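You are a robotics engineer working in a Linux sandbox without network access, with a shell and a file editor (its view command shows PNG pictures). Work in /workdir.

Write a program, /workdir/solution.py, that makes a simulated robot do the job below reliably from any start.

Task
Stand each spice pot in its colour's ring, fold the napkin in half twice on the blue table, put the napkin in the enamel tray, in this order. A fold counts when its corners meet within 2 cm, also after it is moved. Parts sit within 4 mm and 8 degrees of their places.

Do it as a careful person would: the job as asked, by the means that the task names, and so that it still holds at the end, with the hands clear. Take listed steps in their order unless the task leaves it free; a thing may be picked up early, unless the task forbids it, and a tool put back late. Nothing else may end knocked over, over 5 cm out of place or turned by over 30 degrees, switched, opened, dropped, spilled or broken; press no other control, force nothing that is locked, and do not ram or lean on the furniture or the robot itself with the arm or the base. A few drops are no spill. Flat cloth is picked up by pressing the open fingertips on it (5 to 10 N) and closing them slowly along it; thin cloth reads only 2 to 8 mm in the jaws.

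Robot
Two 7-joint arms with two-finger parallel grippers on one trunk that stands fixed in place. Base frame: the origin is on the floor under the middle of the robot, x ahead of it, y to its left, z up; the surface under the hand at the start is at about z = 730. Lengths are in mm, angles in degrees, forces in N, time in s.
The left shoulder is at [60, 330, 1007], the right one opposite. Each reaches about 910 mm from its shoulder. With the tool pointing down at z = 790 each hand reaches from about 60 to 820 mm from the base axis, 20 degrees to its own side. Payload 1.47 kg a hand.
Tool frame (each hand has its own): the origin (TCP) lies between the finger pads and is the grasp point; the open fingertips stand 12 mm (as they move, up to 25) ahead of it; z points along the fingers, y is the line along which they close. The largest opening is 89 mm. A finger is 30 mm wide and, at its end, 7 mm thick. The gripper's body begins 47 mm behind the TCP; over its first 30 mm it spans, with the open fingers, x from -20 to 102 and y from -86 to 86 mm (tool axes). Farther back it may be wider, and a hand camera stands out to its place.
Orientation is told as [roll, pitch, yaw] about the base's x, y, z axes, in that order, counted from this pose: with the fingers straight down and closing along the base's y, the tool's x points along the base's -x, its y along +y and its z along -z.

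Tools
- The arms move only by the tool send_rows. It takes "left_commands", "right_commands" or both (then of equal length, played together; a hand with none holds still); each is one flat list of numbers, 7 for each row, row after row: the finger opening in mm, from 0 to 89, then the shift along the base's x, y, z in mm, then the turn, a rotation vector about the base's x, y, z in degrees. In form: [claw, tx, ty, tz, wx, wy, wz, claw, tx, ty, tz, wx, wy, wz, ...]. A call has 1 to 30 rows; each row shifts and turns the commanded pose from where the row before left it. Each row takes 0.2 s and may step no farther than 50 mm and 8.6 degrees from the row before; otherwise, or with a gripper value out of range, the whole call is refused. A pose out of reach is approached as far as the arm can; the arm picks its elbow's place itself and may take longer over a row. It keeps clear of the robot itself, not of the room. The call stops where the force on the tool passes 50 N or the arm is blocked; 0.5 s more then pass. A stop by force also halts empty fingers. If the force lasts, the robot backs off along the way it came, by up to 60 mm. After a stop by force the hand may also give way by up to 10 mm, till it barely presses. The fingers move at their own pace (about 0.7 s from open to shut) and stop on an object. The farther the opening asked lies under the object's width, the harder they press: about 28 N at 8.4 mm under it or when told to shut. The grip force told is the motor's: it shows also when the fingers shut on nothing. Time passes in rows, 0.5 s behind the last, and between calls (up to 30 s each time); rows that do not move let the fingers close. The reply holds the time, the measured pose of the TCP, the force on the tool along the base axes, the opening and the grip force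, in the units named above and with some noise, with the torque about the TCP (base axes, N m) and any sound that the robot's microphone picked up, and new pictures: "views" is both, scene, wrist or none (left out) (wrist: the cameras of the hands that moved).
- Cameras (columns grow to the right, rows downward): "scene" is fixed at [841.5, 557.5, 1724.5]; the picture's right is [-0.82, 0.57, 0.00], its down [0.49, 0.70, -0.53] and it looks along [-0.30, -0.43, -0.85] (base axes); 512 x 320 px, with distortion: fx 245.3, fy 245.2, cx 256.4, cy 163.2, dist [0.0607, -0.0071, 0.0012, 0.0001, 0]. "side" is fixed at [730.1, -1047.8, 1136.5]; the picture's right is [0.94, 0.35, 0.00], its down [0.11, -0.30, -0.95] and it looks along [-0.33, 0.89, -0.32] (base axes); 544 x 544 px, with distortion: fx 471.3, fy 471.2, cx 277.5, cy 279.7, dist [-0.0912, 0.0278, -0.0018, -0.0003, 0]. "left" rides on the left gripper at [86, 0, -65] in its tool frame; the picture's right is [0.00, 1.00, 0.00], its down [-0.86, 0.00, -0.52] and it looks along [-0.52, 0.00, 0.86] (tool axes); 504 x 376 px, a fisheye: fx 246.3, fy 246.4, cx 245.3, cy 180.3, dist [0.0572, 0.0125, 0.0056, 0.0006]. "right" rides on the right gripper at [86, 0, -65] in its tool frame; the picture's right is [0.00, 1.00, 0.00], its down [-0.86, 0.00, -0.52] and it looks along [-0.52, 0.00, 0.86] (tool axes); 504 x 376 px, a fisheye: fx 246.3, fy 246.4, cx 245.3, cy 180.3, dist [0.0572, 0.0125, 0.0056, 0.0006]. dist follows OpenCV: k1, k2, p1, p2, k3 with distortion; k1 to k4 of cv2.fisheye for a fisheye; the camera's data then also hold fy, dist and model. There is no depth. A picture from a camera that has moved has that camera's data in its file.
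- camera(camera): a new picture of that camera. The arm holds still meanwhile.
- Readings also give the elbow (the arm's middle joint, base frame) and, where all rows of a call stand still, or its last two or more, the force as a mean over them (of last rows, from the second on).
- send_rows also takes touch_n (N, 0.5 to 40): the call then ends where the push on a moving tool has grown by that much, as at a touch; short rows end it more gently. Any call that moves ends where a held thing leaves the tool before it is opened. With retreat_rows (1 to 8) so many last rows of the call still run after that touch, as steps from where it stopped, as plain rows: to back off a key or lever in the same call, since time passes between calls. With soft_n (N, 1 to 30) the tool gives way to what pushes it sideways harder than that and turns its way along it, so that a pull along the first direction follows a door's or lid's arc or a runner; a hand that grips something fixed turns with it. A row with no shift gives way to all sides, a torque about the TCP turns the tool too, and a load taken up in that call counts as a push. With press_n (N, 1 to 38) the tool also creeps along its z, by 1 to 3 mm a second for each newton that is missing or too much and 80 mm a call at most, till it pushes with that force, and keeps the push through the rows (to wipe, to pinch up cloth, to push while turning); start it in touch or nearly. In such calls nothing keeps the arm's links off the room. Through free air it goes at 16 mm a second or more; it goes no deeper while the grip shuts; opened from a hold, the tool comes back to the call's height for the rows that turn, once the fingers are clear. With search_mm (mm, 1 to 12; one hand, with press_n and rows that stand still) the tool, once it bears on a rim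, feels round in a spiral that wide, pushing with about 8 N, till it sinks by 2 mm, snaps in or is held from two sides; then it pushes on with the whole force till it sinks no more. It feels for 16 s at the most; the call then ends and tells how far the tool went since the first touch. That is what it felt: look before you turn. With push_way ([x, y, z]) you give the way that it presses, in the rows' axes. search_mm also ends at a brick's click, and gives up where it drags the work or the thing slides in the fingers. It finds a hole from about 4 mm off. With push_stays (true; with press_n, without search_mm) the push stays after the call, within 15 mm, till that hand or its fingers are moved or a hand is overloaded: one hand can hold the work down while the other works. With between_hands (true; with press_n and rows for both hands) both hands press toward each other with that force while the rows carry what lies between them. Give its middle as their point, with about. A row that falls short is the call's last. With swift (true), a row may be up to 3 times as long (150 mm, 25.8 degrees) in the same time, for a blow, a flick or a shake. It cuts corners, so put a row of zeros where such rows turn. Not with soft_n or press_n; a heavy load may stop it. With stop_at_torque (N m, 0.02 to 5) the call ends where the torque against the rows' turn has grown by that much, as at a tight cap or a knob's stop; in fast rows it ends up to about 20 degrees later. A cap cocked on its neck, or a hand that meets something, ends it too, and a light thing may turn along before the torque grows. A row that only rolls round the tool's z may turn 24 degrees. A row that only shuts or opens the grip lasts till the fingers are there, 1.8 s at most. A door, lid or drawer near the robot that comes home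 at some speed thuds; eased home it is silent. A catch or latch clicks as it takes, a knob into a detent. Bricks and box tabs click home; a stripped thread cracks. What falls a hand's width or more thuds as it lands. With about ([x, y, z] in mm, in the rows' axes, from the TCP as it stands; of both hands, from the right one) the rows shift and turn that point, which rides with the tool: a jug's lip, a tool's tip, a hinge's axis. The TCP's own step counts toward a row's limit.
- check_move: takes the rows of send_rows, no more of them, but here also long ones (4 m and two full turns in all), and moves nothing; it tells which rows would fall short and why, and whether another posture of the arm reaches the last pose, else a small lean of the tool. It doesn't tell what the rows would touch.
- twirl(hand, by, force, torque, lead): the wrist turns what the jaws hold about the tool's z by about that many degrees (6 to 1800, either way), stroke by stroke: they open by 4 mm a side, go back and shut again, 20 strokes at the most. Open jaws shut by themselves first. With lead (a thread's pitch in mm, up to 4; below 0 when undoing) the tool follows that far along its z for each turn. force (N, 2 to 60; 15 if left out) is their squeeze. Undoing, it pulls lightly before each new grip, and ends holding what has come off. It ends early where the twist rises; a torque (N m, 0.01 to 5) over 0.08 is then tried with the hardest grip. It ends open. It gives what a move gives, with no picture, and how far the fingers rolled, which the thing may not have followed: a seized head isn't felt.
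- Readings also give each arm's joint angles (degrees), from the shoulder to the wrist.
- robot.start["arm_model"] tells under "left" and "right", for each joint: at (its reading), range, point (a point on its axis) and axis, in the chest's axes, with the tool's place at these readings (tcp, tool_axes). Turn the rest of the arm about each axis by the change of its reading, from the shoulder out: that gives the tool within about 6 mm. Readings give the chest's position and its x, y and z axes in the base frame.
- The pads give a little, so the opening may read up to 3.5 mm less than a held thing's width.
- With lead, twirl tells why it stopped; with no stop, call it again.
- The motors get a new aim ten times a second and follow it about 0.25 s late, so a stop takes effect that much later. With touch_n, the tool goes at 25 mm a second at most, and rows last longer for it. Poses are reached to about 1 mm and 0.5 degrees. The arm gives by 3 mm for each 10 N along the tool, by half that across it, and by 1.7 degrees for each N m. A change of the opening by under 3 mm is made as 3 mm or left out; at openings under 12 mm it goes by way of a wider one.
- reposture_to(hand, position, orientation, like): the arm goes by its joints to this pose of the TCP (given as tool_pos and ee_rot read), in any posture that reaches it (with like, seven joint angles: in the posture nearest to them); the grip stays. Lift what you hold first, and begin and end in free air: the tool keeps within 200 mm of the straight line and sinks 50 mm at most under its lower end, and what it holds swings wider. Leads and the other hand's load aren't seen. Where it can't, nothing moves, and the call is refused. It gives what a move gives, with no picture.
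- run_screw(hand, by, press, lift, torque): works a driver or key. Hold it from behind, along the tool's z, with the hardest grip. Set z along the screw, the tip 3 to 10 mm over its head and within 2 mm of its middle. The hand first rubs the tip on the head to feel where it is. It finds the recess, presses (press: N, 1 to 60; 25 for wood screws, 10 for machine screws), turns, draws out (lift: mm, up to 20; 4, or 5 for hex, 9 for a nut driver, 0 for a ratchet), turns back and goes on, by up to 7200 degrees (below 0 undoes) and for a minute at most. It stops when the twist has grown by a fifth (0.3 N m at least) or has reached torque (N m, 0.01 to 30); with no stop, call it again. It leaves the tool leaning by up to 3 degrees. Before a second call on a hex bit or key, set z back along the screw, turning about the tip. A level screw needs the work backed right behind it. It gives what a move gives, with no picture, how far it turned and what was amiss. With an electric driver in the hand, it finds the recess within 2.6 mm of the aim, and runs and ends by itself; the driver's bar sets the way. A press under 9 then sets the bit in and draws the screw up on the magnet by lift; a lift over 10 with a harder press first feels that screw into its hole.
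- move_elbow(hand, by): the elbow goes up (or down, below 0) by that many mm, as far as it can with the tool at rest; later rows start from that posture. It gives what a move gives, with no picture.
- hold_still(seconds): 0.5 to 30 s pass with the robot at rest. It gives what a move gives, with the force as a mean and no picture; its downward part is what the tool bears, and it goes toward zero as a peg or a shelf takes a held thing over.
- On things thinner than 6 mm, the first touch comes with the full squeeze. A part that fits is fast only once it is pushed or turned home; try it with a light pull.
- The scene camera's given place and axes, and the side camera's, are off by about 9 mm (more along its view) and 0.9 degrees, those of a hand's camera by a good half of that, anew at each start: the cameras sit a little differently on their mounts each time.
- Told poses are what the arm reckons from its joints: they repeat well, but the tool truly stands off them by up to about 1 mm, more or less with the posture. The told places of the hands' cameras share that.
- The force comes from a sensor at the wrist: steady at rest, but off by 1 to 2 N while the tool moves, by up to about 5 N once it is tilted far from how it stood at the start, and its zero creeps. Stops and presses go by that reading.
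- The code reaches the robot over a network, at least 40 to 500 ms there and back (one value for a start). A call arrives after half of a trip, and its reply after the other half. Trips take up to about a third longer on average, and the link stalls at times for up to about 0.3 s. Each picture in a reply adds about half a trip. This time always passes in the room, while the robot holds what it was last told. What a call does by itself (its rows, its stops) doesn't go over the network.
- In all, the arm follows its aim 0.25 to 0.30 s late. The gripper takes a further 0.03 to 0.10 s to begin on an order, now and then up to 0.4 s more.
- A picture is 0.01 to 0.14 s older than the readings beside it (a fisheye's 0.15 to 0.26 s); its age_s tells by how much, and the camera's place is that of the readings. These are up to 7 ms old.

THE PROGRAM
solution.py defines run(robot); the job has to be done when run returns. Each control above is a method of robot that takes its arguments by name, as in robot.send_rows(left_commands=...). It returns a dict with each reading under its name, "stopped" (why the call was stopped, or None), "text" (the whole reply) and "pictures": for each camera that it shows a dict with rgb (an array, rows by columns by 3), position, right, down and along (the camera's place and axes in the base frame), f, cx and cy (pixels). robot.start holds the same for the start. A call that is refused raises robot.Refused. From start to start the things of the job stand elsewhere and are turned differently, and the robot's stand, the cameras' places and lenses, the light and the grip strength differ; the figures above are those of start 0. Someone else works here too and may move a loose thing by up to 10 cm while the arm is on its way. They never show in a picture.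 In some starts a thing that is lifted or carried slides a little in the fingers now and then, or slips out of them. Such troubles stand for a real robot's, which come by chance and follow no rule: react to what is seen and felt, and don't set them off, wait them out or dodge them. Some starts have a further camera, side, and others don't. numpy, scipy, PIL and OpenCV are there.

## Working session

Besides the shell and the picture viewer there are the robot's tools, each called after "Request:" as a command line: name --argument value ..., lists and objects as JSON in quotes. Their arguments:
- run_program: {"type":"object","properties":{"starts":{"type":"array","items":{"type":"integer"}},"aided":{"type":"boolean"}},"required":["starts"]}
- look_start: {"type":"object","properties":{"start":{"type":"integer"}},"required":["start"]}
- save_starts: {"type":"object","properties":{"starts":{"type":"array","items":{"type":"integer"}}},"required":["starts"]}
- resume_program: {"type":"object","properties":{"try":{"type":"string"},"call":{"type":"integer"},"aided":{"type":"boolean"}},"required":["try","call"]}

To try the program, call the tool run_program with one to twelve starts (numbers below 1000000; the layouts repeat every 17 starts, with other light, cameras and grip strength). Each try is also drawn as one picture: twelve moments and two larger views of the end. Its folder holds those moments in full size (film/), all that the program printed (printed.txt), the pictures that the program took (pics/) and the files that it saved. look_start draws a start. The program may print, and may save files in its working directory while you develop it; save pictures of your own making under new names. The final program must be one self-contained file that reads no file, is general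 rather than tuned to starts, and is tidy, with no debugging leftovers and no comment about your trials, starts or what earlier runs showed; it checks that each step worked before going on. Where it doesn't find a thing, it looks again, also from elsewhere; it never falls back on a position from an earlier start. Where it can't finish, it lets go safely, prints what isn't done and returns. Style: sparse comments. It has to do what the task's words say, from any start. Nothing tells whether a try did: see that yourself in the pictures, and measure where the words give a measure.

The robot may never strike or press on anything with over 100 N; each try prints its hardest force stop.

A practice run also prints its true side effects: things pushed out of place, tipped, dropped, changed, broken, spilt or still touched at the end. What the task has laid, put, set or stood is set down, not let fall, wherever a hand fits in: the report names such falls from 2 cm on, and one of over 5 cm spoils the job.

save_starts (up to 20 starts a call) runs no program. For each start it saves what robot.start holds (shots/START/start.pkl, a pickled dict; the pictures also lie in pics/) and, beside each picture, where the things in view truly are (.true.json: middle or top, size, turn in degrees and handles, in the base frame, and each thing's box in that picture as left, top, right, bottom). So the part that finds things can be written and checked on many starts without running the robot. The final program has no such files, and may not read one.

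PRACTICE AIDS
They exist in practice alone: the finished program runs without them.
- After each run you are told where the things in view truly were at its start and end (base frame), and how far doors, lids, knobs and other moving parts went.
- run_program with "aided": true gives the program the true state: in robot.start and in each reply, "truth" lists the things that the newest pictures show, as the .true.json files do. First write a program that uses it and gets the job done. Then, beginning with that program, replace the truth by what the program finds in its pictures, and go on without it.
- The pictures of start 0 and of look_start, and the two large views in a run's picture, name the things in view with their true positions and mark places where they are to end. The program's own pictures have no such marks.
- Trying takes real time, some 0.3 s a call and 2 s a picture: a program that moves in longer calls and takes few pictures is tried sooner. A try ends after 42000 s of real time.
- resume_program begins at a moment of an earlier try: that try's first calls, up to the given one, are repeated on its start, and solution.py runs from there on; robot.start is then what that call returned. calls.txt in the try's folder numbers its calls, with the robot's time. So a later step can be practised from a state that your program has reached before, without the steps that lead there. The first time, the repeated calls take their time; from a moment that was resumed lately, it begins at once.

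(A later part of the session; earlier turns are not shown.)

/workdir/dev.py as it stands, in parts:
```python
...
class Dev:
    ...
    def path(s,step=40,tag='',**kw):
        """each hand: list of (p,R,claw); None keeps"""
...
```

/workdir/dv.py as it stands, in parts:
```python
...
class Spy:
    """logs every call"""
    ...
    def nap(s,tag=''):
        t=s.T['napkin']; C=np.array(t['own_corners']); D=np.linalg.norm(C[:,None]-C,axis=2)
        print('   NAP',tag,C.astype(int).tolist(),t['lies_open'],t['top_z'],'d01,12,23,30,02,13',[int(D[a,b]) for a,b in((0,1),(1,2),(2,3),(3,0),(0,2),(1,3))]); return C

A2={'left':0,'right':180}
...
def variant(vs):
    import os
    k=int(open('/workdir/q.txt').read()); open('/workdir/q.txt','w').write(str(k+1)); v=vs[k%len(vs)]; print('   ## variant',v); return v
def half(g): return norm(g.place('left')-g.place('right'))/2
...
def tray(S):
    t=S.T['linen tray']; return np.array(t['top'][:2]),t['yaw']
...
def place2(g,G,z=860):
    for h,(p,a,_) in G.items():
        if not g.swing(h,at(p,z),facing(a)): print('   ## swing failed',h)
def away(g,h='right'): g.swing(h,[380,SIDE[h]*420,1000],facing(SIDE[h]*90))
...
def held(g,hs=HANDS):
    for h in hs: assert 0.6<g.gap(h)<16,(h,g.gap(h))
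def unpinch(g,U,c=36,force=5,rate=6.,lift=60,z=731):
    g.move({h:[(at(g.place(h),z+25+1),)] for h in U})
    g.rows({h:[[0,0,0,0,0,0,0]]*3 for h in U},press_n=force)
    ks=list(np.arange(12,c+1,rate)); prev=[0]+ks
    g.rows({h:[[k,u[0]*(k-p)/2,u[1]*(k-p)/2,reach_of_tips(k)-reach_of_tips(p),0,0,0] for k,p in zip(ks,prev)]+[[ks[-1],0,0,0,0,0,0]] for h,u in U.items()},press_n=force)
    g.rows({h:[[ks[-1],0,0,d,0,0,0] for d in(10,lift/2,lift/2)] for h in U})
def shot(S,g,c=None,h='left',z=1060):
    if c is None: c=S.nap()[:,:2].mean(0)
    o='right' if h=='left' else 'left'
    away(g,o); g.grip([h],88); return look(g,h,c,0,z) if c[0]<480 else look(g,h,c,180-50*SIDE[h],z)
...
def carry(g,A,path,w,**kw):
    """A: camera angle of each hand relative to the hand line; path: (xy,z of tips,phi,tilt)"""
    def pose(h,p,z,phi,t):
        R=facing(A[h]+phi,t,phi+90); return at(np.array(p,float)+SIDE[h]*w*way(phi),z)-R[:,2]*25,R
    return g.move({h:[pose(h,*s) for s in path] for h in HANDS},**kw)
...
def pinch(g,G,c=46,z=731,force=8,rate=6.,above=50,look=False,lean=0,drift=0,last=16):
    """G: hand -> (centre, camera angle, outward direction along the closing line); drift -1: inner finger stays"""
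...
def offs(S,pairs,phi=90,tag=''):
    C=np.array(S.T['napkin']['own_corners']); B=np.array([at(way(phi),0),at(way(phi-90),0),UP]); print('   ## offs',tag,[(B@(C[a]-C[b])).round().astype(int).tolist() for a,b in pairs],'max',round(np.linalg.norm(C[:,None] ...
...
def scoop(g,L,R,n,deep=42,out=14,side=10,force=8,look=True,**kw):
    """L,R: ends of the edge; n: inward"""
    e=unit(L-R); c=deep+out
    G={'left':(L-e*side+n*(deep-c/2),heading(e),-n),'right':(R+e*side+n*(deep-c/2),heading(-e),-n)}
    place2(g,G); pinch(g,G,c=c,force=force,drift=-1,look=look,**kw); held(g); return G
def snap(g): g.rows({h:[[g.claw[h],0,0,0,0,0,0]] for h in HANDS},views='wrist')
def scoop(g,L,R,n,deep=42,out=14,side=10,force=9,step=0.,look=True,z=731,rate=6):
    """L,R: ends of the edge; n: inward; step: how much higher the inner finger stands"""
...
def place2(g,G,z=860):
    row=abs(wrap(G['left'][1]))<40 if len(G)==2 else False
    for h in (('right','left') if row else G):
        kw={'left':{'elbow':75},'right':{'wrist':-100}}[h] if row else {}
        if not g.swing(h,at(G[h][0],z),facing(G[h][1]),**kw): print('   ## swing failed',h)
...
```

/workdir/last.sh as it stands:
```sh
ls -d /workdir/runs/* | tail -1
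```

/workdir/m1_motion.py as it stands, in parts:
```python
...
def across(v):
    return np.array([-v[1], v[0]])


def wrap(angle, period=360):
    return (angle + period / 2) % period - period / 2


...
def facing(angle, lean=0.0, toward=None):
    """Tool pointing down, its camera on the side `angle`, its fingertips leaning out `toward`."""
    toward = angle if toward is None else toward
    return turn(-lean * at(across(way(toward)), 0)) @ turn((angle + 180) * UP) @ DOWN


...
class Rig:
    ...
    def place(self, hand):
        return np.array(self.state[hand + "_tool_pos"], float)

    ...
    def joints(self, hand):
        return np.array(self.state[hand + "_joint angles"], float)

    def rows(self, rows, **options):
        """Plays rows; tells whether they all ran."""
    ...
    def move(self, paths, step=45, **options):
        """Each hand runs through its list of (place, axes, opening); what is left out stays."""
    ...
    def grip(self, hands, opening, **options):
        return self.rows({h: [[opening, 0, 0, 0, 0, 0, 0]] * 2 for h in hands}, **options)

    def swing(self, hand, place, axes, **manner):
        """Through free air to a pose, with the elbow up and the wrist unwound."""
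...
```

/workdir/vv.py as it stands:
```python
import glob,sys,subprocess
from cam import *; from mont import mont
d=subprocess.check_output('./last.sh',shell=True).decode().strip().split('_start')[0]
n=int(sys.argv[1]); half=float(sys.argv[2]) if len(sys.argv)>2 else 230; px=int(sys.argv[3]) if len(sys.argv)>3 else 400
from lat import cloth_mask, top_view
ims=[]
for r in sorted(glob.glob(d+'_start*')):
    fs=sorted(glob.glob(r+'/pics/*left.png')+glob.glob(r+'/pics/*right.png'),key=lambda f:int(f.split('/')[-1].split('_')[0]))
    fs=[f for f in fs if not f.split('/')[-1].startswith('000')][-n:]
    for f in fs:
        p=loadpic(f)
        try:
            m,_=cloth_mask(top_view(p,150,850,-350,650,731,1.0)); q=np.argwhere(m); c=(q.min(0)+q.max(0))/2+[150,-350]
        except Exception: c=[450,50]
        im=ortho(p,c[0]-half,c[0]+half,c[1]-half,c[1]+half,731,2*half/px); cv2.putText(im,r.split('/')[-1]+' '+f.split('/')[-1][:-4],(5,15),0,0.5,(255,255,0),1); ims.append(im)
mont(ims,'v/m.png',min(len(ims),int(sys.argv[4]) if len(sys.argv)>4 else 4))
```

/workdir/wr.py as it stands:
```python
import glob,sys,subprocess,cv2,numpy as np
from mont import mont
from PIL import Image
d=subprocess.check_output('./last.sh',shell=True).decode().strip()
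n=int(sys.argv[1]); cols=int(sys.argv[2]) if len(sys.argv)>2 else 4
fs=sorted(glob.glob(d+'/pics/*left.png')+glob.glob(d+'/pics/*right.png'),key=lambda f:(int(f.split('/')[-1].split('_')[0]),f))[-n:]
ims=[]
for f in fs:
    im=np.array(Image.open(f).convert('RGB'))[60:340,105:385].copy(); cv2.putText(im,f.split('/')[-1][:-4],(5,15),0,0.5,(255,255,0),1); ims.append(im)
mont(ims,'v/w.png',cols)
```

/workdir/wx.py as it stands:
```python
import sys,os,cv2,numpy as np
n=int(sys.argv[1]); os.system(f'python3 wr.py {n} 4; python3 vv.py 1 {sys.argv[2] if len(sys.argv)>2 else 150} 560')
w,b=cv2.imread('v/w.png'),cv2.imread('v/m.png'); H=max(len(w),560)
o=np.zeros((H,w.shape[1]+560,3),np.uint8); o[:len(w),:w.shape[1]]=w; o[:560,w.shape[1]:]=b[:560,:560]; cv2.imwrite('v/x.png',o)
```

Request:
resume_program --try "064_start16" --call 68 --aided true

```text
start 16: the program ran to its end; ended at 214 s after 20 calls; force stops 0; side effects: none; picture: runs/065_start16/film.png
truly, at the start (base frame, mm): spice stand middle [515.0, -252.0, 743.0], turned -7.0 degrees; salt pot middle [471.0, -522.0, 758.0], turned 3.0 degrees; pepper pot middle [625.0, -544.0, 758.0], turned 117.0 degrees; chilli pot middle [393.0, -359.0, 758.0], turned -164.0 degrees; turmeric pot middle [545.0, -506.0, 758.0], turned -131.0 degrees; coriander pot middle [652.0, -609.0, 758.0], turned 18.0 degrees; cumin pot middle [405.0, -569.0, 758.0], turned -68.0 degrees; ginger pot middle [550.0, -565.0, 758.0], turned 7.0 degrees; cloves pot middle [822.0, -533.0, 758.0], turned 72.0 degrees; napkin middle [525.0, 279.0, 749.0], its own corners [[441.0, 368.0, 735.0], [423.0, 161.0, 735.0], [593.0, 166.0, 735.0], [615.0, 386.0, 735.0]], 39% lying open; blue table top [640.0, -55.0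, 730.0], turned -90.0 degrees; linen tray top [527.0, 278.0, 734.0], turned -88.0 degrees; enamel tray middle [527.0, 278.0, 742.0], turned -88.0 degrees; yellow t-shirt middle [730.0, -47.0, 763.0], its own corners (two of the hem, then the upper outer ends) [[677.0, -126.0, 732.0], [657.0, 49.0, 735.0], [725.0, 20.0, 731.0], [733.0, -69.0, 731.0]], the middle of its top edge [747.0, 17.0, 732.0], 18% lying open; folded teal t-shirt middle [778.0, -362.0, 761.0], turned -89.0 degrees
truly, at the end (base frame, mm): spice stand middle [515.0, -252.0, 743.0], turned -7.0 degrees; salt pot middle [471.0, -522.0, 758.0], turned 3.0 degrees; pepper pot middle [625.0, -544.0, 758.0], turned 117.0 degrees; chilli pot middle [393.0, -359.0, 758.0], turned -164.0 degrees; turmeric pot middle [545.0, -506.0, 758.0], turned -131.0 degrees; coriander pot middle [652.0, -609.0, 758.0], turned 18.0 degrees; cumin pot middle [405.0, -569.0, 758.0], turned -68.0 degrees; ginger pot middle [550.0, -565.0, 758.0], turned 7.0 degrees; cloves pot middle [822.0, -533.0, 758.0], turned 72.0 degrees; napkin middle [407.0, 183.0, 745.0], its own corners [[392.0, 105.0, 760.0], [411.0, 108.0, 755.0], [397.0, 118.0, 757.0], [389.0, 131.0, 746.0]], 17% lying open; blue table top [640.0, -55.0, 730.0], turned -90.0 degrees; linen tray top [339.0, 192.0, 734.0], turned 180.0 degrees; yellow t-shirt middle [730.0, -47.0, 763.0], its own corners (two of the hem, then the upper outer ends) [[677.0, -126.0, 732.0], [657.0, 49.0, 735.0], [725.0, 20.0, 731.0], [733.0, -69.0, 731.0]], the middle of its top edge [747.0, 17.0, 732.0], 18% lying open; enamel tray middle [339.0, 192.0, 742.0], turned 180.0 degrees; inner sleeve middle [470.0, -765.0, 767.0], turned 0.0 degrees
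```

```bash
cd /workdir; cat runs/065_start16/log.txt | cut -c1-200; python3 wx.py 6 170
```

```text
   NAP  [[238, -119, 749], [241, -124, 736], [247, -133, 731], [233, -124, 731]] 0.27 757.0 d01,12,23,30,02,13 [14, 11, 16, 19, 24, 9]
   ## variant (56, 16, 3, 1)
1 repo  3s t172  |l [466 386 880] y90 F[0 0 0] gap87.6 g0 q[ -7  -4  -1 137   0  47 -98]
2 send  1s t174  |l [467 384 768] y90 F[0 0 0] gap24.4 g0
3 send  1s t175  |l [466 385 768] y90 F[0 0 0] gap2.8 g25
4 send  3s t177  |l [451 189 768] y90 F[0 1 0] gap3.2 g25
5 send  1s t179  |l [451 190 768] y90 F[0 0 0] gap23.9 g0
6 send  1s t180  |l [451 190 847] y90 F[0 0 0] gap23.9 g0
7 repo  4s t185  |l [256  27 860] y-90 F[0 0 0] gap23.9 g0 q[ 56 -11   2 148   0  43 147]
8 repo  2s t187  |r [ 256 -108  860] y90 F[0 0 0] gap32.1 g0 q[ 46 -25   3 160   2  45 137]
9 send  2s t188  |l [254  27 756] y-90 F[0 0 0] gap66.4 g0 |r [ 254 -109  756] y90 F[0 0 0] gap65.9 g0
10 send press_n=9 7s t190  |l [255  27 750] y-90 F[-2  4 10] gap67.6 g3 |r [ 256 -109  751] y90 F[-2 -3 11] gap67.2 g3
11 send press_n=9 23s t193  |l [284  25 756] y-90 F[-2  0 10] gap2.8 g12 |r [ 284 -107  757] y90 F[-2  2  7] gap3.6 g28
   gaps [(2.8, 11.6), (3.6, 27.9)]
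   NAP scooped [[285, -123, 749], [286, -120, 742], [286, -119, 744], [278, -116, 730]] 0.22 765.0 d01,12,23,30,02,13 [7, 2, 16, 21, 6, 14]
   ## offs scooped [[-7, 7, 19], [-4, 8, 12], [-3, 8, 14]] max 21
12 send  20s t196  |l [359  27 919] y-90 F[ 0 -3  0] gap2.8 g11 |r [ 359 -109  919] y90 F[ 0  4 -1] gap3.6 g28
13 send  6s t197  |l [359  27 919] y-90 F[ 0 -3  0] gap2.8 g11 |r [ 359 -109  920] y90 F[ 0  4 -1] gap3.6 g28
   NAP hang [[358, -125, 912], [359, -122, 905], [358, -121, 907], [336, -116, 888]] 0.09 928.0 d01,12,23,30,02,13 [7, 2, 29, 33, 6, 29]
   ## offs hang [[-9, 22, 24], [-6, 23, 17], [-5, 22, 19]] max 34
14 send  39s t203  |l [350 256 768] y-90 F[ 0 -2  2] gap2.8 g12 |r [350 124 768] y90 F[0 2 1] gap3.6 g28
   ## offs down [[-17, 23, 4], [-14, 23, -3], [-13, 23, -1]] max 29
15 send  12s t204  |l [364 256 768] y-90 F[0 0 0] gap30.0 g0 |r [365 123 767] y90 F[-1  0  0] gap30.4 g0
   ## offs opened [[-29, 22, 11], [-25, 28, 8], [-12, 22, 2]] max 38
16 send  15s t207  |l [426 257 838] y-90 F[-1  0  0] gap30.0 g0 |r [426 123 838] y90 F[-1  0  0] gap30.0 g0
   NAP free [[392, 105, 760], [411, 108, 755], [397, 118, 757], [389, 131, 746]] 0.17 770.0 d01,12,23,30,02,13 [19, 17, 18, 29, 14, 33]
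   ## offs swept [[-26, 3, 14], [-23, 22, 9], [-13, 8, 11]] max 33
   NAP  [[392, 105, 760], [411, 108, 755], [397, 118, 757], [389, 131, 746]] 0.17 770.0 d01,12,23,30,02,13 [19, 17, 18, 29, 14, 33]
17 repo  2s t210  |r [ 379 -420 1000] y90 F[0 0 0] gap30.4 g0 q[-16 -28   0 138   0  70  74]
18 send  1s t211  |l [426 257 837] y-90 F[0 0 0] gap87.6 g0
19 repo  2s t213  |l [ 547  115 1061] y180 F[0 0 0] gap87.6 g0 q[27 11 -3 89  0 81 23]
(array([339., 192.]), 180.0)
```

View /workdir/v/x.png

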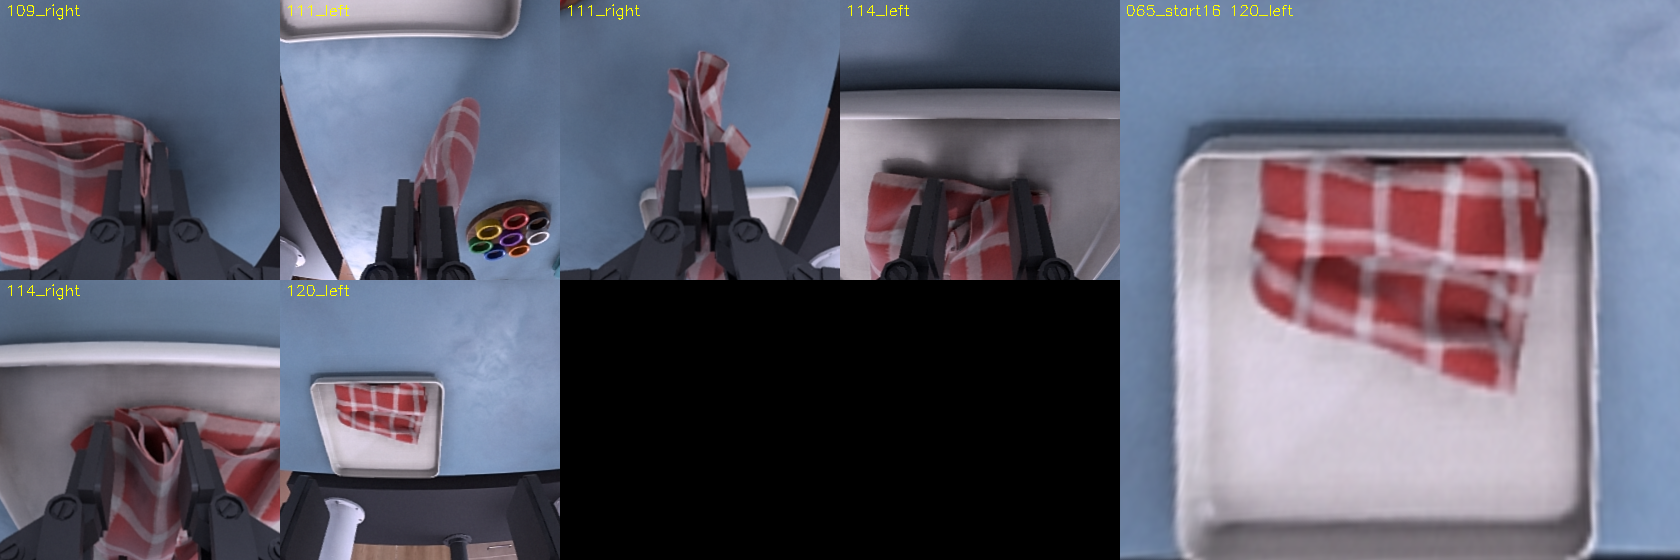

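```bash
cd /workdir; cat runs/065_start16/calls.txt | tail -22 | cut -c1-100; cat > solution.py <<'EOF'
import sys; sys.path.insert(0,'/workdir')
from dv import *
def run(robot):
    S=Spy(robot); g=Rig(S); S.camera(camera='scene'); C=S.nap()[:,:2]; pairs=[(0,3),(1,3),(2,3)]
    deep,side,c,force=variant([(42,14,48,10),(42,14,48,16),(50,14,60,10)])
    T=np.array([335,190.])
    K=np.array([C[:,0].min(),C[:,1].mean()]); n=np.array([1.,0]); e=across(n)
    G={'left':(K+e*(168-side)+n*deep,90,-n),'right':(K+e*side+n*deep,-90,-n)}
    place2(g,G); pinch(g,G,c=c,force=force,z=733,look=True); g.grip(HANDS,0); held(g); S.nap('pinched'); offs(S,pairs,90,'pinched')
    w=half(g); m=(g.place('left')+g.place('right'))[:2]/2; Lh=170-deep-c/2+22; d=-1
    P=lambda s:T+n*d*(s-95)
    assert carry(g,A2,[(m+n*5,750,90,0),(m+n*40,800,90,0),(m+n*75,731+Lh+10,90,0),(m+n*75,760+Lh+15,90,0)],w,step=22); snap(g); S.nap('hang'); offs(S,pairs,90,'hang')
    z=735
    assert carry(g,A2,[(P(15),760+Lh+15,90,0),(P(10),z+Lh+4,90,0),(P(30),z+Lh-14,90,0),(P(Lh-28),z+35,90,0),(P(Lh),z+18,90,0),(P(Lh+8),z+6,90,0)],w,step=22); offs(S,pairs,90,'down')
    unpinch(g,{h:-n for h in HANDS},c=c,force=8,z=737); S.nap('free'); offs(S,pairs,90,'free')
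    shot(S,g); print(tray(S)); S.nap('end')
EOF
echo 0 > q.txt
```

```text
67 167.7 s reposture_to
68 167.9 s camera
69 171.9 s reposture_to
70 173.6 s send_rows
71 175.1 s send_rows
72 177.3 s send_rows
73 178.6 s send_rows
74 179.8 s send_rows
75 184.9 s reposture_to
76 187.2 s reposture_to
77 188.5 s send_rows
78 189.9 s send_rows
79 193.2 s send_rows
80 196.2 s send_rows
81 197.1 s send_rows
82 202.7 s send_rows
83 204.1 s send_rows
84 207.2 s send_rows
85 209.5 s reposture_to
86 211.0 s send_rows
87 213.4 s reposture_to
88 213.6 s camera
```

Request:
resume_program --try "065_start16" --call 74 --aided true

```text
start 16: the program ran to its end; ended at 222 s after 18 calls; force stops 0; side effects: none; picture: runs/066_start16/film.png
truly, at the start (base frame, mm): spice stand middle [515.0, -252.0, 743.0], turned -7.0 degrees; salt pot middle [471.0, -522.0, 758.0], turned 3.0 degrees; pepper pot middle [625.0, -544.0, 758.0], turned 117.0 degrees; chilli pot middle [393.0, -359.0, 758.0], turned -164.0 degrees; turmeric pot middle [545.0, -506.0, 758.0], turned -131.0 degrees; coriander pot middle [652.0, -609.0, 758.0], turned 18.0 degrees; cumin pot middle [405.0, -569.0, 758.0], turned -68.0 degrees; ginger pot middle [550.0, -565.0, 758.0], turned 7.0 degrees; cloves pot middle [822.0, -533.0, 758.0], turned 72.0 degrees; napkin middle [525.0, 279.0, 749.0], its own corners [[441.0, 368.0, 735.0], [423.0, 161.0, 735.0], [593.0, 166.0, 735.0], [615.0, 386.0, 735.0]], 39% lying open; blue table top [640.0, -55.0, 730.0], turned -90.0 degrees; linen tray top [527.0, 278.0, 734.0], turned -88.0 degrees; enamel tray middle [527.0, 278.0, 742.0], turned -88.0 degrees; yellow t-shirt middle [730.0, -47.0, 763.0], its own corners (two of the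 hem, then the upper outer ends) [[677.0, -126.0, 732.0], [657.0, 49.0, 735.0], [725.0, 20.0, 731.0], [733.0, -69.0, 731.0]], the middle of its top edge [747.0, 17.0, 732.0], 18% lying open; folded teal t-shirt middle [778.0, -362.0, 761.0], turned -89.0 degrees
truly, at the end (base frame, mm): spice stand middle [515.0, -252.0, 743.0], turned -7.0 degrees; salt pot middle [471.0, -522.0, 758.0], turned 3.0 degrees; pepper pot middle [625.0, -544.0, 758.0], turned 117.0 degrees; chilli pot middle [393.0, -359.0, 758.0], turned -164.0 degrees; turmeric pot middle [545.0, -506.0, 758.0], turned -131.0 degrees; coriander pot middle [652.0, -609.0, 758.0], turned 18.0 degrees; cumin pot middle [405.0, -569.0, 758.0], turned -68.0 degrees; ginger pot middle [550.0, -565.0, 758.0], turned 7.0 degrees; cloves pot middle [822.0, -533.0, 758.0], turned 72.0 degrees; napkin middle [355.0, 201.0, 746.0], its own corners [[254.0, 108.0, 735.0], [274.0, 105.0, 735.0], [281.0, 172.0, 736.0], [302.0, 275.0, 735.0]], 26% lying open; blue table top [640.0, -55.0, 730.0], turned -90.0 degrees; linen tray top [334.0, 193.0, 734.0], turned 180.0 degrees; enamel tray middle [334.0, 193.0, 742.0], turned 180.0 degrees; inner sleeve middle [470.0, -765.0, 767.0], turned 0.0 degrees
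```

```bash
cd /workdir; cat runs/066_start16/log.txt | cut -c1-200; python3 wx.py 5 170
```

```text
   NAP  [[238, -119, 749], [241, -124, 736], [247, -133, 731], [233, -124, 731]] 0.27 757.0 d01,12,23,30,02,13 [14, 11, 16, 19, 24, 9]
   ## variant (42, 14, 48, 10)
2 repo  4s t185  |l [275  29 860] y-90 F[0 0 0] gap23.9 g0 q[ 49  -9   5 146   1  43 143]
3 repo  2s t187  |r [ 275 -110  860] y90 F[0 0 0] gap32.1 g0 q[ 43 -22   3 158   1  44 135]
4 send  3s t189  |l [275  30 759] y-90 F[0 0 0] gap48.0 g0 |r [ 274 -112  759] y90 F[-1  0  0] gap48.0 g0
5 send press_n=10 7s t190  |l [276  29 755] y-90 F[-2  2 11] gap48.9 g2 |r [ 276 -111  756] y90 F[-2 -2 12] gap48.9 g2
6 send press_n=10 60s t198  |l [276  27 757] y-90 F[ 1  1 10] gap2.0 g10 |r [ 276 -109  758] y90 F[-2  2 11] gap3.2 g13
   gaps [(2.0, 10.3), (3.2, 12.8)]
7 send  9s t199  |l [276  27 757] y-90 F[ 1  0 10] gap2.0 g10 |r [ 276 -109  758] y90 F[-2  2 11] gap3.2 g13
   NAP pinched [[261, -123, 732], [259, -122, 732], [253, -131, 731], [239, -122, 731]] 0.24 750.0 d01,12,23,30,02,13 [2, 10, 16, 22, 11, 20]
   ## offs pinched [[-1, 22, 1], [0, 20, 1], [-9, 14, 0]] max 22
8 send  16s t202  |l [350  30 921] y-90 F[ 0 -2  0] gap1.5 g10 |r [ 350 -112  921] y90 F[-1  1  0] gap3.2 g13
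9 send  6s t203  |l [350  30 921] y-90 F[ 0 -1  0] gap1.5 g10 |r [ 350 -111  922] y90 F[-1  1  0] gap3.2 g12
   NAP hang [[334, -127, 890], [347, -126, 881], [238, -1, 731], [243, 40, 744]] 0.18 919.0 d01,12,23,30,02,13 [15, 223, 43, 239, 224, 239]
   ## offs hang [[-167, 91, 146], [-166, 104, 137], [-41, -5, -13]] max 240
10 send  31s t208  |l [296 258 765] y-90 F[0 0 1] gap1.5 g10 |r [295 122 766] y90 F[0 0 1] gap3.2 g12
   ## offs down [[-169, -22, 0], [-174, 3, 0], [-103, -20, 2]] max 174
11 send  6s t209  |l [296 259 764] y-90 F[0 0 1] gap1.5 g10 |r [296 122 763] y90 F[0 0 1] gap3.2 g12
12 send press_n=8 9s t211  |l [297 258 761] y-90 F[0 0 3] gap1.5 g10 |r [296 123 761] y90 F[-1 -1  8] gap3.2 g12
13 send press_n=8 12s t213  |l [274 258 758] y-90 F[1 0 6] gap48.9 g1 |r [274 124 759] y90 F[1 0 7] gap48.9 g1
14 send  5s t214  |l [272 259 826] y-90 F[0 0 0] gap48.4 g0 |r [272 122 824] y90 F[0 0 0] gap48.0 g0
   NAP free [[254, 108, 735], [274, 105, 735], [281, 172, 736], [302, 275, 735]] 0.26 774.0 d01,12,23,30,02,13 [20, 67, 105, 173, 69, 172]
   ## offs free [[-167, -48, 0], [-170, -28, 0], [-103, -21, 1]] max 174
   NAP  [[254, 108, 735], [274, 105, 735], [281, 172, 736], [302, 275, 735]] 0.26 774.0 d01,12,23,30,02,13 [20, 67, 105, 173, 69, 172]
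15 repo  2s t217  |r [ 379 -420 1000] y90 F[0 0 0] gap48.0 g0 q[-16 -28   0 138   0  70  74]
16 send  1s t219  |l [272 258 826] y-90 F[0 0 0] gap88.3 g0
17 repo  2s t221  |l [ 428  165 1060] y-180 F[0 0 0] gap88.3 g0 q[ 24 -15   0 117   0  78  24]
(array([334., 193.]), 180.0)
   NAP end [[254, 108, 735], [274, 105, 735], [281, 172, 736], [302, 275, 735]] 0.26 774.0 d01,12,23,30,02,13 [20, 67, 105, 173, 69, 172]
```

View /workdir/v/x.png

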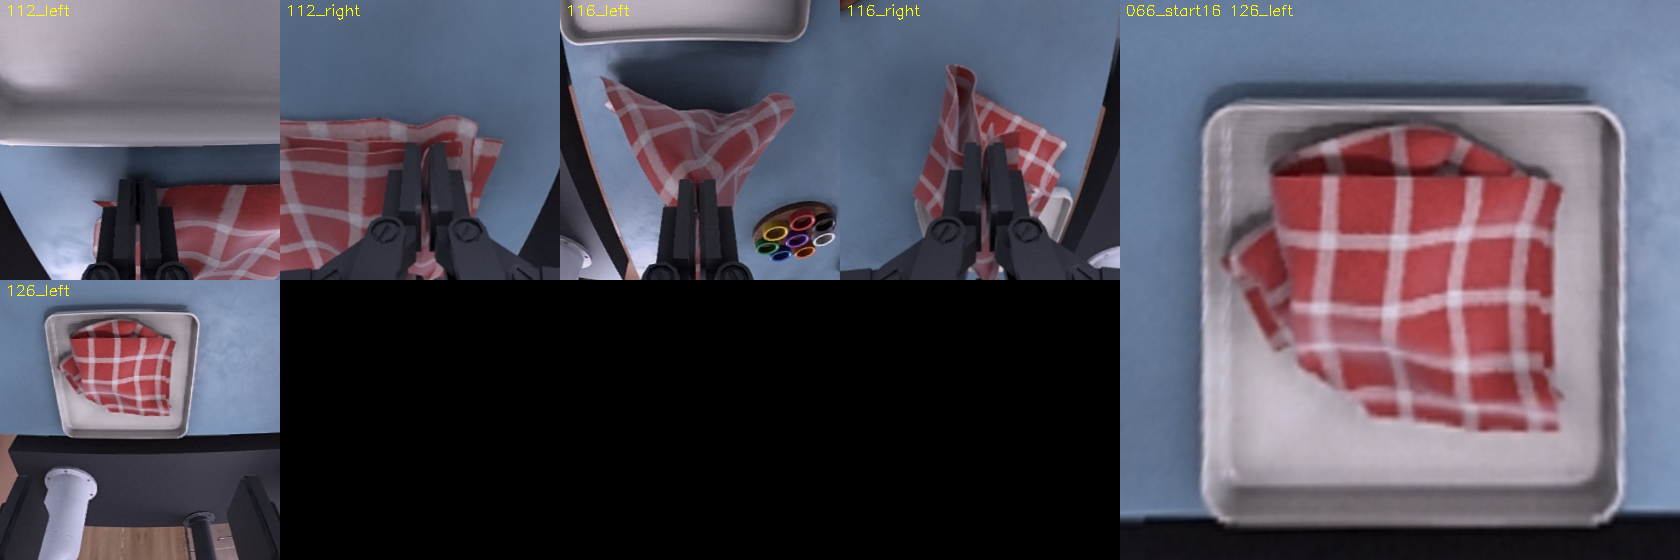

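```bash
cd /workdir; cat >> dv.py <<'EOF'
def place2(g,G,z=860):
    row=abs(wrap(G['left'][1]))<40 if len(G)==2 else False
    if row:
        away(g,'right')
        if not g.swing('left',at(G['left'][0]+[30,120],z+30),facing(G['left'][1]),elbow=75): print('   ## swing failed left')
        if not g.swing('right',at(G['right'][0]+[0,-120],z+30),facing(G['right'][1]),wrist=-100): print('   ## swing failed right')
        g.move({h:[(at(G[h][0],z),facing(G[h][1]))] for h in G}); print('   ## q',g.joints('left'),g.joints('right')); return
    for h in G:
        if not g.swing(h,at(G[h][0],z),facing(G[h][1])): print('   ## swing failed',h)
EOF
cat > solution.py <<'EOF'
import sys; sys.path.insert(0,'/workdir')
from dv import *
def run(robot):
    S=Spy(robot); g=Rig(S); S.camera(camera='scene'); C=S.nap()[:,:2]; pairs=[(0,3),(1,3),(2,3)]
    mode,deep,side=variant([('drag',40,14),('hang',40,14)])
    T=np.array([335,192.]); n=np.array([0,-1.]); e=np.array([1.,0]); M=np.array([238,44.])
    scoop(g,M+e*168,M,n,deep=deep,out=10,side=side,step=2.5); S.nap('scooped'); offs(S,pairs,0,'scooped')
    w=half(g); m=(g.place('left')+g.place('right'))[:2]/2; Lh=170-deep; P=lambda y:np.array([T[0],y])
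    if mode=='drag':
        assert carry(g,A2,[(m-n*10,745,0,0),(m-n*45,772,0,0),((m+P(T[1]-60))/2*[1,0]+[0,T[1]-60],772,0,0)],w,step=12); snap(g); offs(S,pairs,0,'half')
        assert carry(g,A2,[(P(T[1]),765,0,0),(P(T[1]+35),750,0,0),(P(T[1]+50),742,0,0)],w,step=12); snap(g); offs(S,pairs,0,'down')
    else:
        assert carry(g,A2,[(m+n*5,750,0,0),(m+n*40,800,0,0),(m+n*75,731+Lh+10,0,0),(m+n*75,760+Lh+15,0,0)],w,step=22); snap(g); S.nap('hang'); offs(S,pairs,0,'hang'); z=735; y=T[1]-95
        assert carry(g,A2,[(P(y+15),760+Lh+15,0,0),(P(y+10),z+Lh+4,0,0),(P(y+30),z+Lh-14,0,0),(P(y+Lh-28),z+35,0,0),(P(y+Lh),z+18,0,0),(P(y+Lh+15),z+7,0,0)],w,step=22); offs(S,pairs,0,'down')
    g.rows({h:[[k,*(-n*6),0,0,0,0] for k in (12,24,36)]+[[36,0,0,25,0,0,0]]*3 for h in HANDS},views='wrist'); S.nap('free'); offs(S,pairs,0,'free')
    g.go('right',g.place('right')+[0,-200,60])
    shot(S,g); print(tray(S)); S.nap('end'); offs(S,pairs,0,'end')
EOF
echo 0 > q.txt
```

```text
(no output)
```

Request:
resume_program --try "065_start16" --call 74 --aided true

```text
start 16: the program ran to its end; ended at 221 s after 18 calls; force stops 0; side effects: none; picture: runs/067_start16/film.png
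truly, at the start (base frame, mm): spice stand middle [515.0, -252.0, 743.0], turned -7.0 degrees; salt pot middle [471.0, -522.0, 758.0], turned 3.0 degrees; pepper pot middle [625.0, -544.0, 758.0], turned 117.0 degrees; chilli pot middle [393.0, -359.0, 758.0], turned -164.0 degrees; turmeric pot middle [545.0, -506.0, 758.0], turned -131.0 degrees; coriander pot middle [652.0, -609.0, 758.0], turned 18.0 degrees; cumin pot middle [405.0, -569.0, 758.0], turned -68.0 degrees; ginger pot middle [550.0, -565.0, 758.0], turned 7.0 degrees; cloves pot middle [822.0, -533.0, 758.0], turned 72.0 degrees; napkin middle [525.0, 279.0, 749.0], its own corners [[441.0, 368.0, 735.0], [423.0, 161.0, 735.0], [593.0, 166.0, 735.0], [615.0, 386.0, 735.0]], 39% lying open; blue table top [640.0, -55.0, 730.0], turned -90.0 degrees; linen tray top [527.0, 278.0, 734.0], turned -88.0 degrees; enamel tray middle [527.0, 278.0, 742.0], turned -88.0 degrees; yellow t-shirt middle [730.0, -47.0, 763.0], its own corners (two of the hem, then the upper outer ends) [[677.0, -126.0, 732.0], [657.0, 49.0, 735.0], [725.0, 20.0, 731.0], [733.0, -69.0, 731.0]], the middle of its top edge [747.0, 17.0, 732.0], 18% lying open; folded teal t-shirt middle [778.0, -362.0, 761.0], turned -89.0 degrees
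truly, at the end (base frame, mm): spice stand middle [515.0, -252.0, 743.0], turned -7.0 degrees; salt pot middle [471.0, -522.0, 758.0], turned 3.0 degrees; pepper pot middle [625.0, -544.0, 758.0], turned 117.0 degrees; chilli pot middle [393.0, -359.0, 758.0], turned -164.0 degrees; turmeric pot middle [545.0, -506.0, 758.0], turned -131.0 degrees; coriander pot middle [652.0, -609.0, 758.0], turned 18.0 degrees; cumin pot middle [405.0, -569.0, 758.0], turned -68.0 degrees; ginger pot middle [550.0, -565.0, 758.0], turned 7.0 degrees; cloves pot middle [822.0, -533.0, 758.0], turned 72.0 degrees; napkin middle [334.0, 176.0, 737.0], its own corners [[248.0, 109.0, 748.0], [256.0, 105.0, 737.0], [265.0, 87.0, 735.0], [250.0, 93.0, 735.0]], 28% lying open; blue table top [640.0, -55.0, 730.0], turned -90.0 degrees; linen tray top [334.0, 193.0, 734.0], turned 180.0 degrees; enamel tray middle [334.0, 193.0, 742.0], turned 180.0 degrees; inner sleeve middle [470.0, -765.0, 767.0], turned 0.0 degrees
```

```bash
cd /workdir; cat $(./last.sh)/log.txt | cut -c1-200; python3 wx.py 9 170
```

```text
   NAP  [[238, -119, 749], [241, -124, 736], [247, -133, 731], [233, -124, 731]] 0.27 757.0 d01,12,23,30,02,13 [14, 11, 16, 19, 24, 9]
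   ## variant ('drag', 40, 14)
2 repo  1s t181  |r [ 380 -419 1000] y90 F[0 0 0] gap32.1 g0 q[-16 -28   0 138   0  70  74]
3 repo  2s t183  |l [422 149 890] y-180 F[0 0 0] gap23.9 g0 q[-51 -25  75 136  29  55   4]
4 repo  3s t188  |r [251 -90 890] y0 F[0 0 0] gap32.1 g0 q[  53  -26   -2  156   -1   51 -128]
5 send  2s t191  |l [392  29 860] y180 F[0 0 0] gap23.9 g0 |r [253  28 861] y-0 F[0 0 0] gap32.1 g0
   ## q [-19.6   9.6  62.5 130.5 -11.9  45.5  50.9] [  57.    -3.     4.6  139.5    0.7   43.2 -118.5]
6 send  5s t193  |l [392  30 759] y180 F[0 0 0] gap50.0 g0 |r [252  31 758] y0 F[0 0 0] gap50.0 g0
7 send press_n=9 7s t194  |l [392  29 754] y180 F[-3  3 10] gap51.2 g3 |r [252  32 754] y0 F[-2 -1  9] gap50.8 g2
8 send press_n=9 23s t197  |l [393   8 756] y180 F[-1  2 10] gap4.1 g9 |r [254  13 757] y0 F[ 1  1 10] gap12.0 g26
   gaps [(4.1, 9.3), (12.0, 26.1)]
   NAP scooped [[235, -120, 747], [240, -125, 735], [246, -134, 731], [232, -124, 731]] 0.24 758.0 d01,12,23,30,02,13 [13, 11, 17, 16, 23, 9]
   ## offs scooped [[3, -4, 16], [8, 1, 4], [14, 10, 0]] max 24
9 send  28s t201  |l [397 132 794] y-180 F[0 0 0] gap3.6 g10 |r [257 128 791] y0 F[0 0 0] gap11.6 g25
10 send  8s t202  |l [397 132 794] y-180 F[0 0 0] gap3.6 g10 |r [258 128 791] y0 F[0 0 0] gap11.6 g25
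   ## offs half [[-3, -13, 11], [5, -9, 3], [14, 7, 0]] max 28
11 send  31s t206  |l [405 242 768] y-180 F[0 0 3] gap3.2 g28 |r [265 242 768] y-0 F[0 0 0] gap11.6 g25
12 send  8s t207  |l [405 242 768] y-180 F[0 0 3] gap3.2 g27 |r [265 242 767] y-0 F[0 0 0] gap11.6 g25
   ## offs down [[-2, -16, 12], [6, -12, 2], [15, 7, 0]] max 31
13 send  9s t209  |l [405 261 842] y180 F[0 0 0] gap35.6 g0 |r [266 260 843] y-0 F[0 0 0] gap35.6 g0
   NAP free [[248, 109, 748], [256, 105, 737], [265, 87, 735], [250, 93, 735]] 0.28 759.0 d01,12,23,30,02,13 [14, 20, 16, 20, 30, 13]
   ## offs free [[-2, -16, 13], [6, -12, 2], [15, 6, 0]] max 31
14 send  1s t211  |r [265  59 902] y-0 F[0 0 0] gap35.6 g0
   NAP  [[248, 109, 748], [256, 105, 737], [265, 87, 735], [250, 93, 735]] 0.28 759.0 d01,12,23,30,02,13 [14, 20, 16, 20, 30, 13]
15 repo  3s t216  |r [ 379 -420 1000] y90 F[-1  0  0] gap35.6 g0 q[-16 -28   0 138   0  70  74]
16 send  1s t217  |l [405 261 842] y-180 F[0 0 0] gap88.1 g0
17 repo  2s t221  |l [ 405   99 1060] y180 F[0 0 0] gap88.1 g0 q[ 32 -12   2 115   0  78  33]
(array([334., 193.]), 180.0)
   NAP end [[248, 109, 748], [256, 105, 737], [265, 87, 735], [250, 93, 735]] 0.28 759.0 d01,12,23,30,02,13 [14, 20, 16, 20, 30, 13]
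   ## offs end [[-2, -16, 13], [6, -12, 2], [15, 6, 0]] max 31
```

View /workdir/v/x.png

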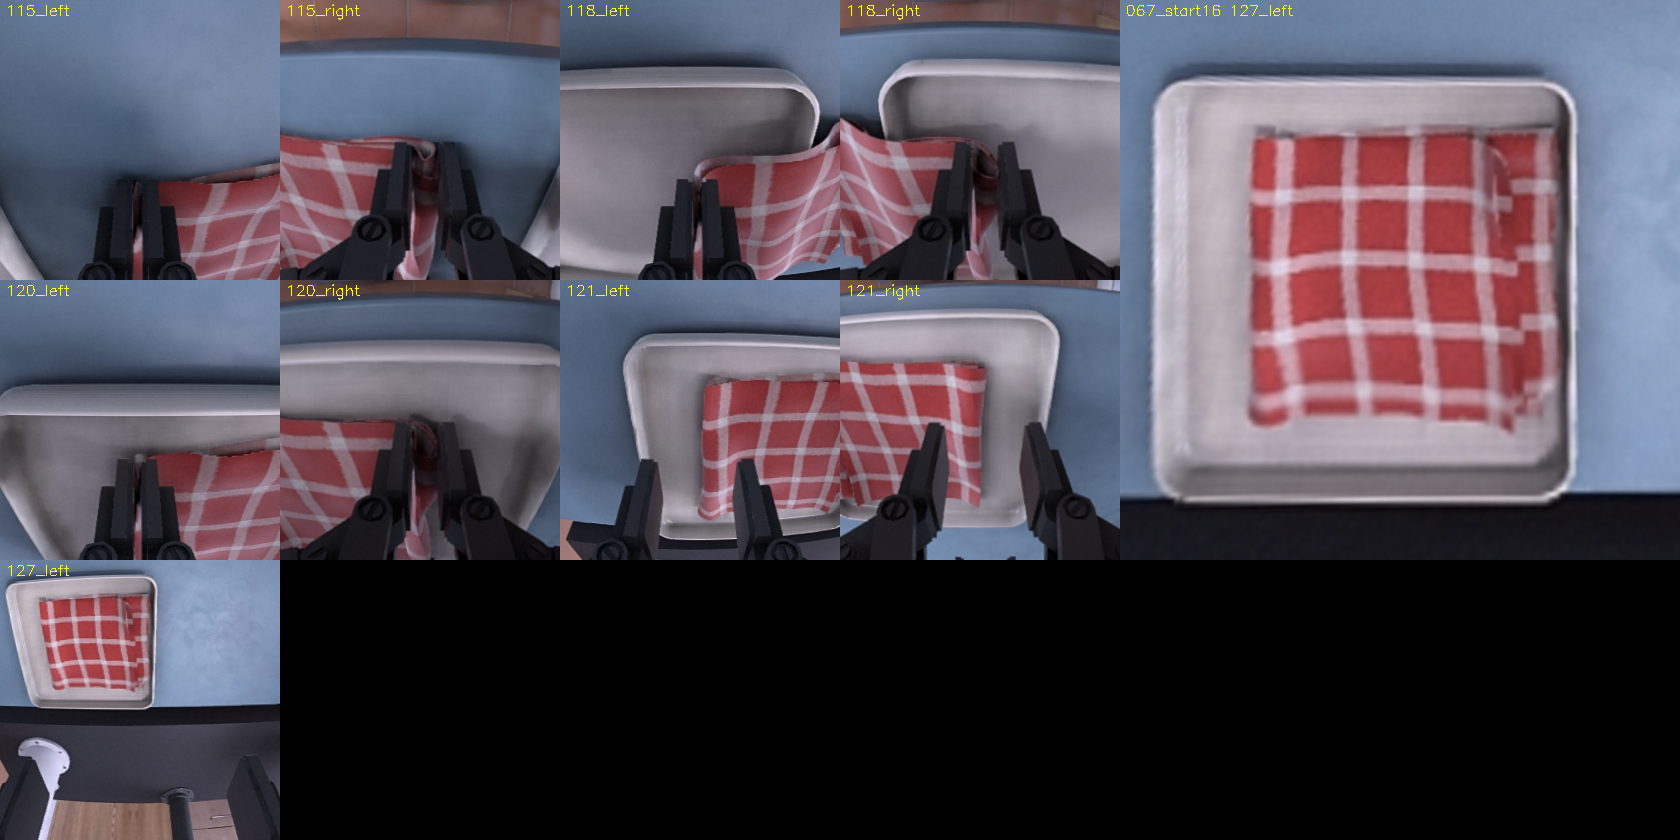

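```bash
cd /workdir; for d in runs/049_start16 runs/05[0-9]_start16 runs/06[0-4]_start16; do echo "== $d"; grep -E "NAP (free|end| )|variant" $d/log.txt | cut -c1-125; done | head -120
```

```text
== runs/049_start16
   NAP  [[465, 479, 735], [236, 499, 735], [235, 298, 735], [448, 273, 735]] 0.44 784.0 d01,12,23,30,02,13 [229, 201, 214, 20
   NAP free [[330, 237, 731], [541, 184, 763], [569, -86, 732], [315, -99, 731]] 0.82 763.0 d01,12,23,30,02,13 [219, 273, 254
   NAP  [[330, 237, 731], [541, 184, 763], [569, -86, 732], [315, -99, 731]] 0.82 763.0 d01,12,23,30,02,13 [219, 273, 254, 33
== runs/050_start16
   NAP  [[330, 237, 731], [541, 184, 763], [569, -86, 732], [315, -99, 731]] 0.82 763.0 d01,12,23,30,02,13 [219, 273, 254, 33
== runs/051_start16
   NAP  [[333, 237, 730], [541, 184, 763], [569, -86, 732], [316, -98, 730]] 0.82 763.0 d01,12,23,30,02,13 [217, 273, 253, 33
== runs/052_start16
   NAP  [[330, 237, 731], [541, 184, 763], [569, -86, 732], [315, -99, 731]] 0.82 763.0 d01,12,23,30,02,13 [219, 273, 254, 33
   NAP free [[237, 217, 731], [565, 202, 731], [566, -117, 741], [239, -124, 731]] 0.97 741.0 d01,12,23,30,02,13 [328, 319, 3
   NAP  [[237, 217, 731], [565, 202, 731], [566, -117, 741], [239, -124, 731]] 0.97 741.0 d01,12,23,30,02,13 [328, 319, 327, 
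   NAP  [[237, 217, 731], [565, 202, 731], [566, -117, 741], [239, -124, 731]] 0.97 741.0 d01,12,23,30,02,13 [328, 319, 327, 
   NAP free [[280, 217, 731], [612, 212, 731], [618, -118, 733], [282, -121, 731]] 0.98 748.0 d01,12,23,30,02,13 [332, 330, 3
   NAP  [[280, 217, 731], [612, 212, 731], [618, -118, 733], [282, -121, 731]] 0.98 748.0 d01,12,23,30,02,13 [332, 330, 336, 
== runs/053_start16
   NAP  [[237, 217, 731], [565, 202, 731], [566, -117, 741], [239, -124, 731]] 0.97 741.0 d01,12,23,30,02,13 [328, 319, 327, 
   NAP  [[251, 219, 731], [549, 206, 731], [551, -124, 741], [254, -123, 731]] 0.89 750.0 d01,12,23,30,02,13 [298, 330, 297, 
   NAP free [[237, 116, 731], [253, 109, 731], [484, -121, 731], [481, -124, 735]] 0.52 744.0 d01,12,23,30,02,13 [17, 325, 5,
   NAP  [[237, 116, 731], [253, 109, 731], [484, -121, 731], [481, -124, 735]] 0.52 744.0 d01,12,23,30,02,13 [17, 325, 5, 342
   NAP  [[237, 116, 731], [253, 109, 731], [484, -121, 731], [481, -124, 735]] 0.52 744.0 d01,12,23,30,02,13 [17, 325, 5, 342
   NAP  [[260, 81, 731], [271, 92, 731], [471, -97, 731], [457, -95, 736]] 0.41 760.0 d01,12,23,30,02,13 [15, 275, 15, 264, 2
== runs/054_start16
   NAP  [[280, 217, 731], [612, 212, 731], [618, -118, 733], [282, -121, 731]] 0.98 748.0 d01,12,23,30,02,13 [332, 330, 336, 
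   NAP  [[298, 220, 731], [595, 214, 731], [602, -122, 734], [303, -122, 731]] 0.9 749.0 d01,12,23,30,02,13 [297, 336, 299, 3
   NAP free [[237, 103, 731], [252, 109, 731], [503, -113, 731], [498, -117, 732]] 0.52 744.0 d01,12,23,30,02,13 [16, 335, 6,
   NAP  [[237, 103, 731], [252, 109, 731], [503, -113, 731], [498, -117, 732]] 0.52 744.0 d01,12,23,30,02,13 [16, 335, 6, 341
== runs/055_start16
   NAP  [[237, 103, 731], [252, 109, 731], [503, -113, 731], [498, -117, 732]] 0.52 744.0 d01,12,23,30,02,13 [16, 335, 6, 341
   NAP  [[250, 86, 732], [264, 91, 731], [253, 101, 740], [244, 103, 737]] 0.29 750.0 d01,12,23,30,02,13 [14, 17, 9, 18, 17, 
== runs/056_start16
   NAP  [[250, 86, 732], [264, 91, 731], [253, 101, 740], [244, 103, 737]] 0.29 750.0 d01,12,23,30,02,13 [14, 17, 9, 18, 17, 
== runs/057_start16
   NAP  [[250, 86, 732], [264, 91, 731], [253, 101, 740], [244, 103, 737]] 0.29 750.0 d01,12,23,30,02,13 [14, 17, 9, 18, 17, 
== runs/058_start16
   NAP  [[250, 86, 732], [264, 91, 731], [253, 101, 740], [244, 103, 737]] 0.29 750.0 d01,12,23,30,02,13 [14, 17, 9, 18, 17, 
   NAP  [[267, 286, 745], [396, 402, 735], [274, 304, 739], [272, 299, 736]] 0.25 758.0 d01,12,23,30,02,13 [173, 156, 6, 16, 
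== runs/059_start16
   NAP  [[250, 86, 732], [264, 91, 731], [253, 101, 740], [244, 103, 737]] 0.29 750.0 d01,12,23,30,02,13 [14, 17, 9, 18, 17, 
   ## variant (36, 14, 3)
== runs/060_start16
   NAP  [[237, 217, 731], [565, 202, 731], [566, -117, 741], [239, -124, 731]] 0.97 741.0 d01,12,23,30,02,13 [328, 319, 327, 
   NAP free [[224, 62, 732], [237, 64, 742], [484, -153, 738], [481, -156, 731]] 0.53 748.0 d01,12,23,30,02,13 [16, 328, 8, 3
   NAP  [[224, 62, 732], [237, 64, 742], [484, -153, 738], [481, -156, 731]] 0.53 748.0 d01,12,23,30,02,13 [16, 328, 8, 337, 
== runs/061_start16
   NAP  [[224, 62, 732], [237, 64, 742], [484, -153, 738], [481, -156, 731]] 0.53 748.0 d01,12,23,30,02,13 [16, 328, 8, 337, 
   NAP free [[221, 60, 731], [232, 59, 732], [211, 79, 731], [233, 70, 742]] 0.29 748.0 d01,12,23,30,02,13 [11, 29, 26, 19, 2
   NAP  [[221, 60, 731], [232, 59, 732], [211, 79, 731], [233, 70, 742]] 0.29 748.0 d01,12,23,30,02,13 [11, 29, 26, 19, 21, 1
== runs/062_start16
   NAP  [[237, 217, 731], [565, 202, 731], [566, -117, 741], [239, -124, 731]] 0.97 741.0 d01,12,23,30,02,13 [328, 319, 327, 
   NAP free [[229, 73, 731], [246, 97, 751], [499, -98, 763], [497, -101, 731]] 0.43 763.0 d01,12,23,30,02,13 [35, 319, 32, 3
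   NAP  [[229, 73, 731], [246, 97, 751], [499, -98, 763], [497, -101, 731]] 0.43 763.0 d01,12,23,30,02,13 [35, 319, 32, 319, 
== runs/063_start16
== runs/064_start16
   NAP  [[237, 217, 731], [565, 202, 731], [566, -117, 741], [239, -124, 731]] 0.97 741.0 d01,12,23,30,02,13 [328, 319, 327, 
   NAP free [[234, 216, 731], [239, 193, 741], [247, -129, 737], [235, -123, 731]] 0.52 747.0 d01,12,23,30,02,13 [25, 322, 14
   NAP  [[234, 216, 731], [239, 193, 741], [247, -129, 737], [235, -123, 731]] 0.52 747.0 d01,12,23,30,02,13 [25, 322, 14, 33
   NAP  [[234, 216, 731], [239, 193, 741], [247, -129, 737], [235, -123, 731]] 0.52 747.0 d01,12,23,30,02,13 [25, 322, 14, 33
   NAP free [[237, -122, 742], [240, -123, 737], [247, -131, 731], [233, -122, 731]] 0.27 753.0 d01,12,23,30,02,13 [5, 12, 16
   NAP  [[237, -122, 742], [240, -123, 737], [247, -131, 731], [233, -122, 731]] 0.27 753.0 d01,12,23,30,02,13 [5, 12, 16, 11
```

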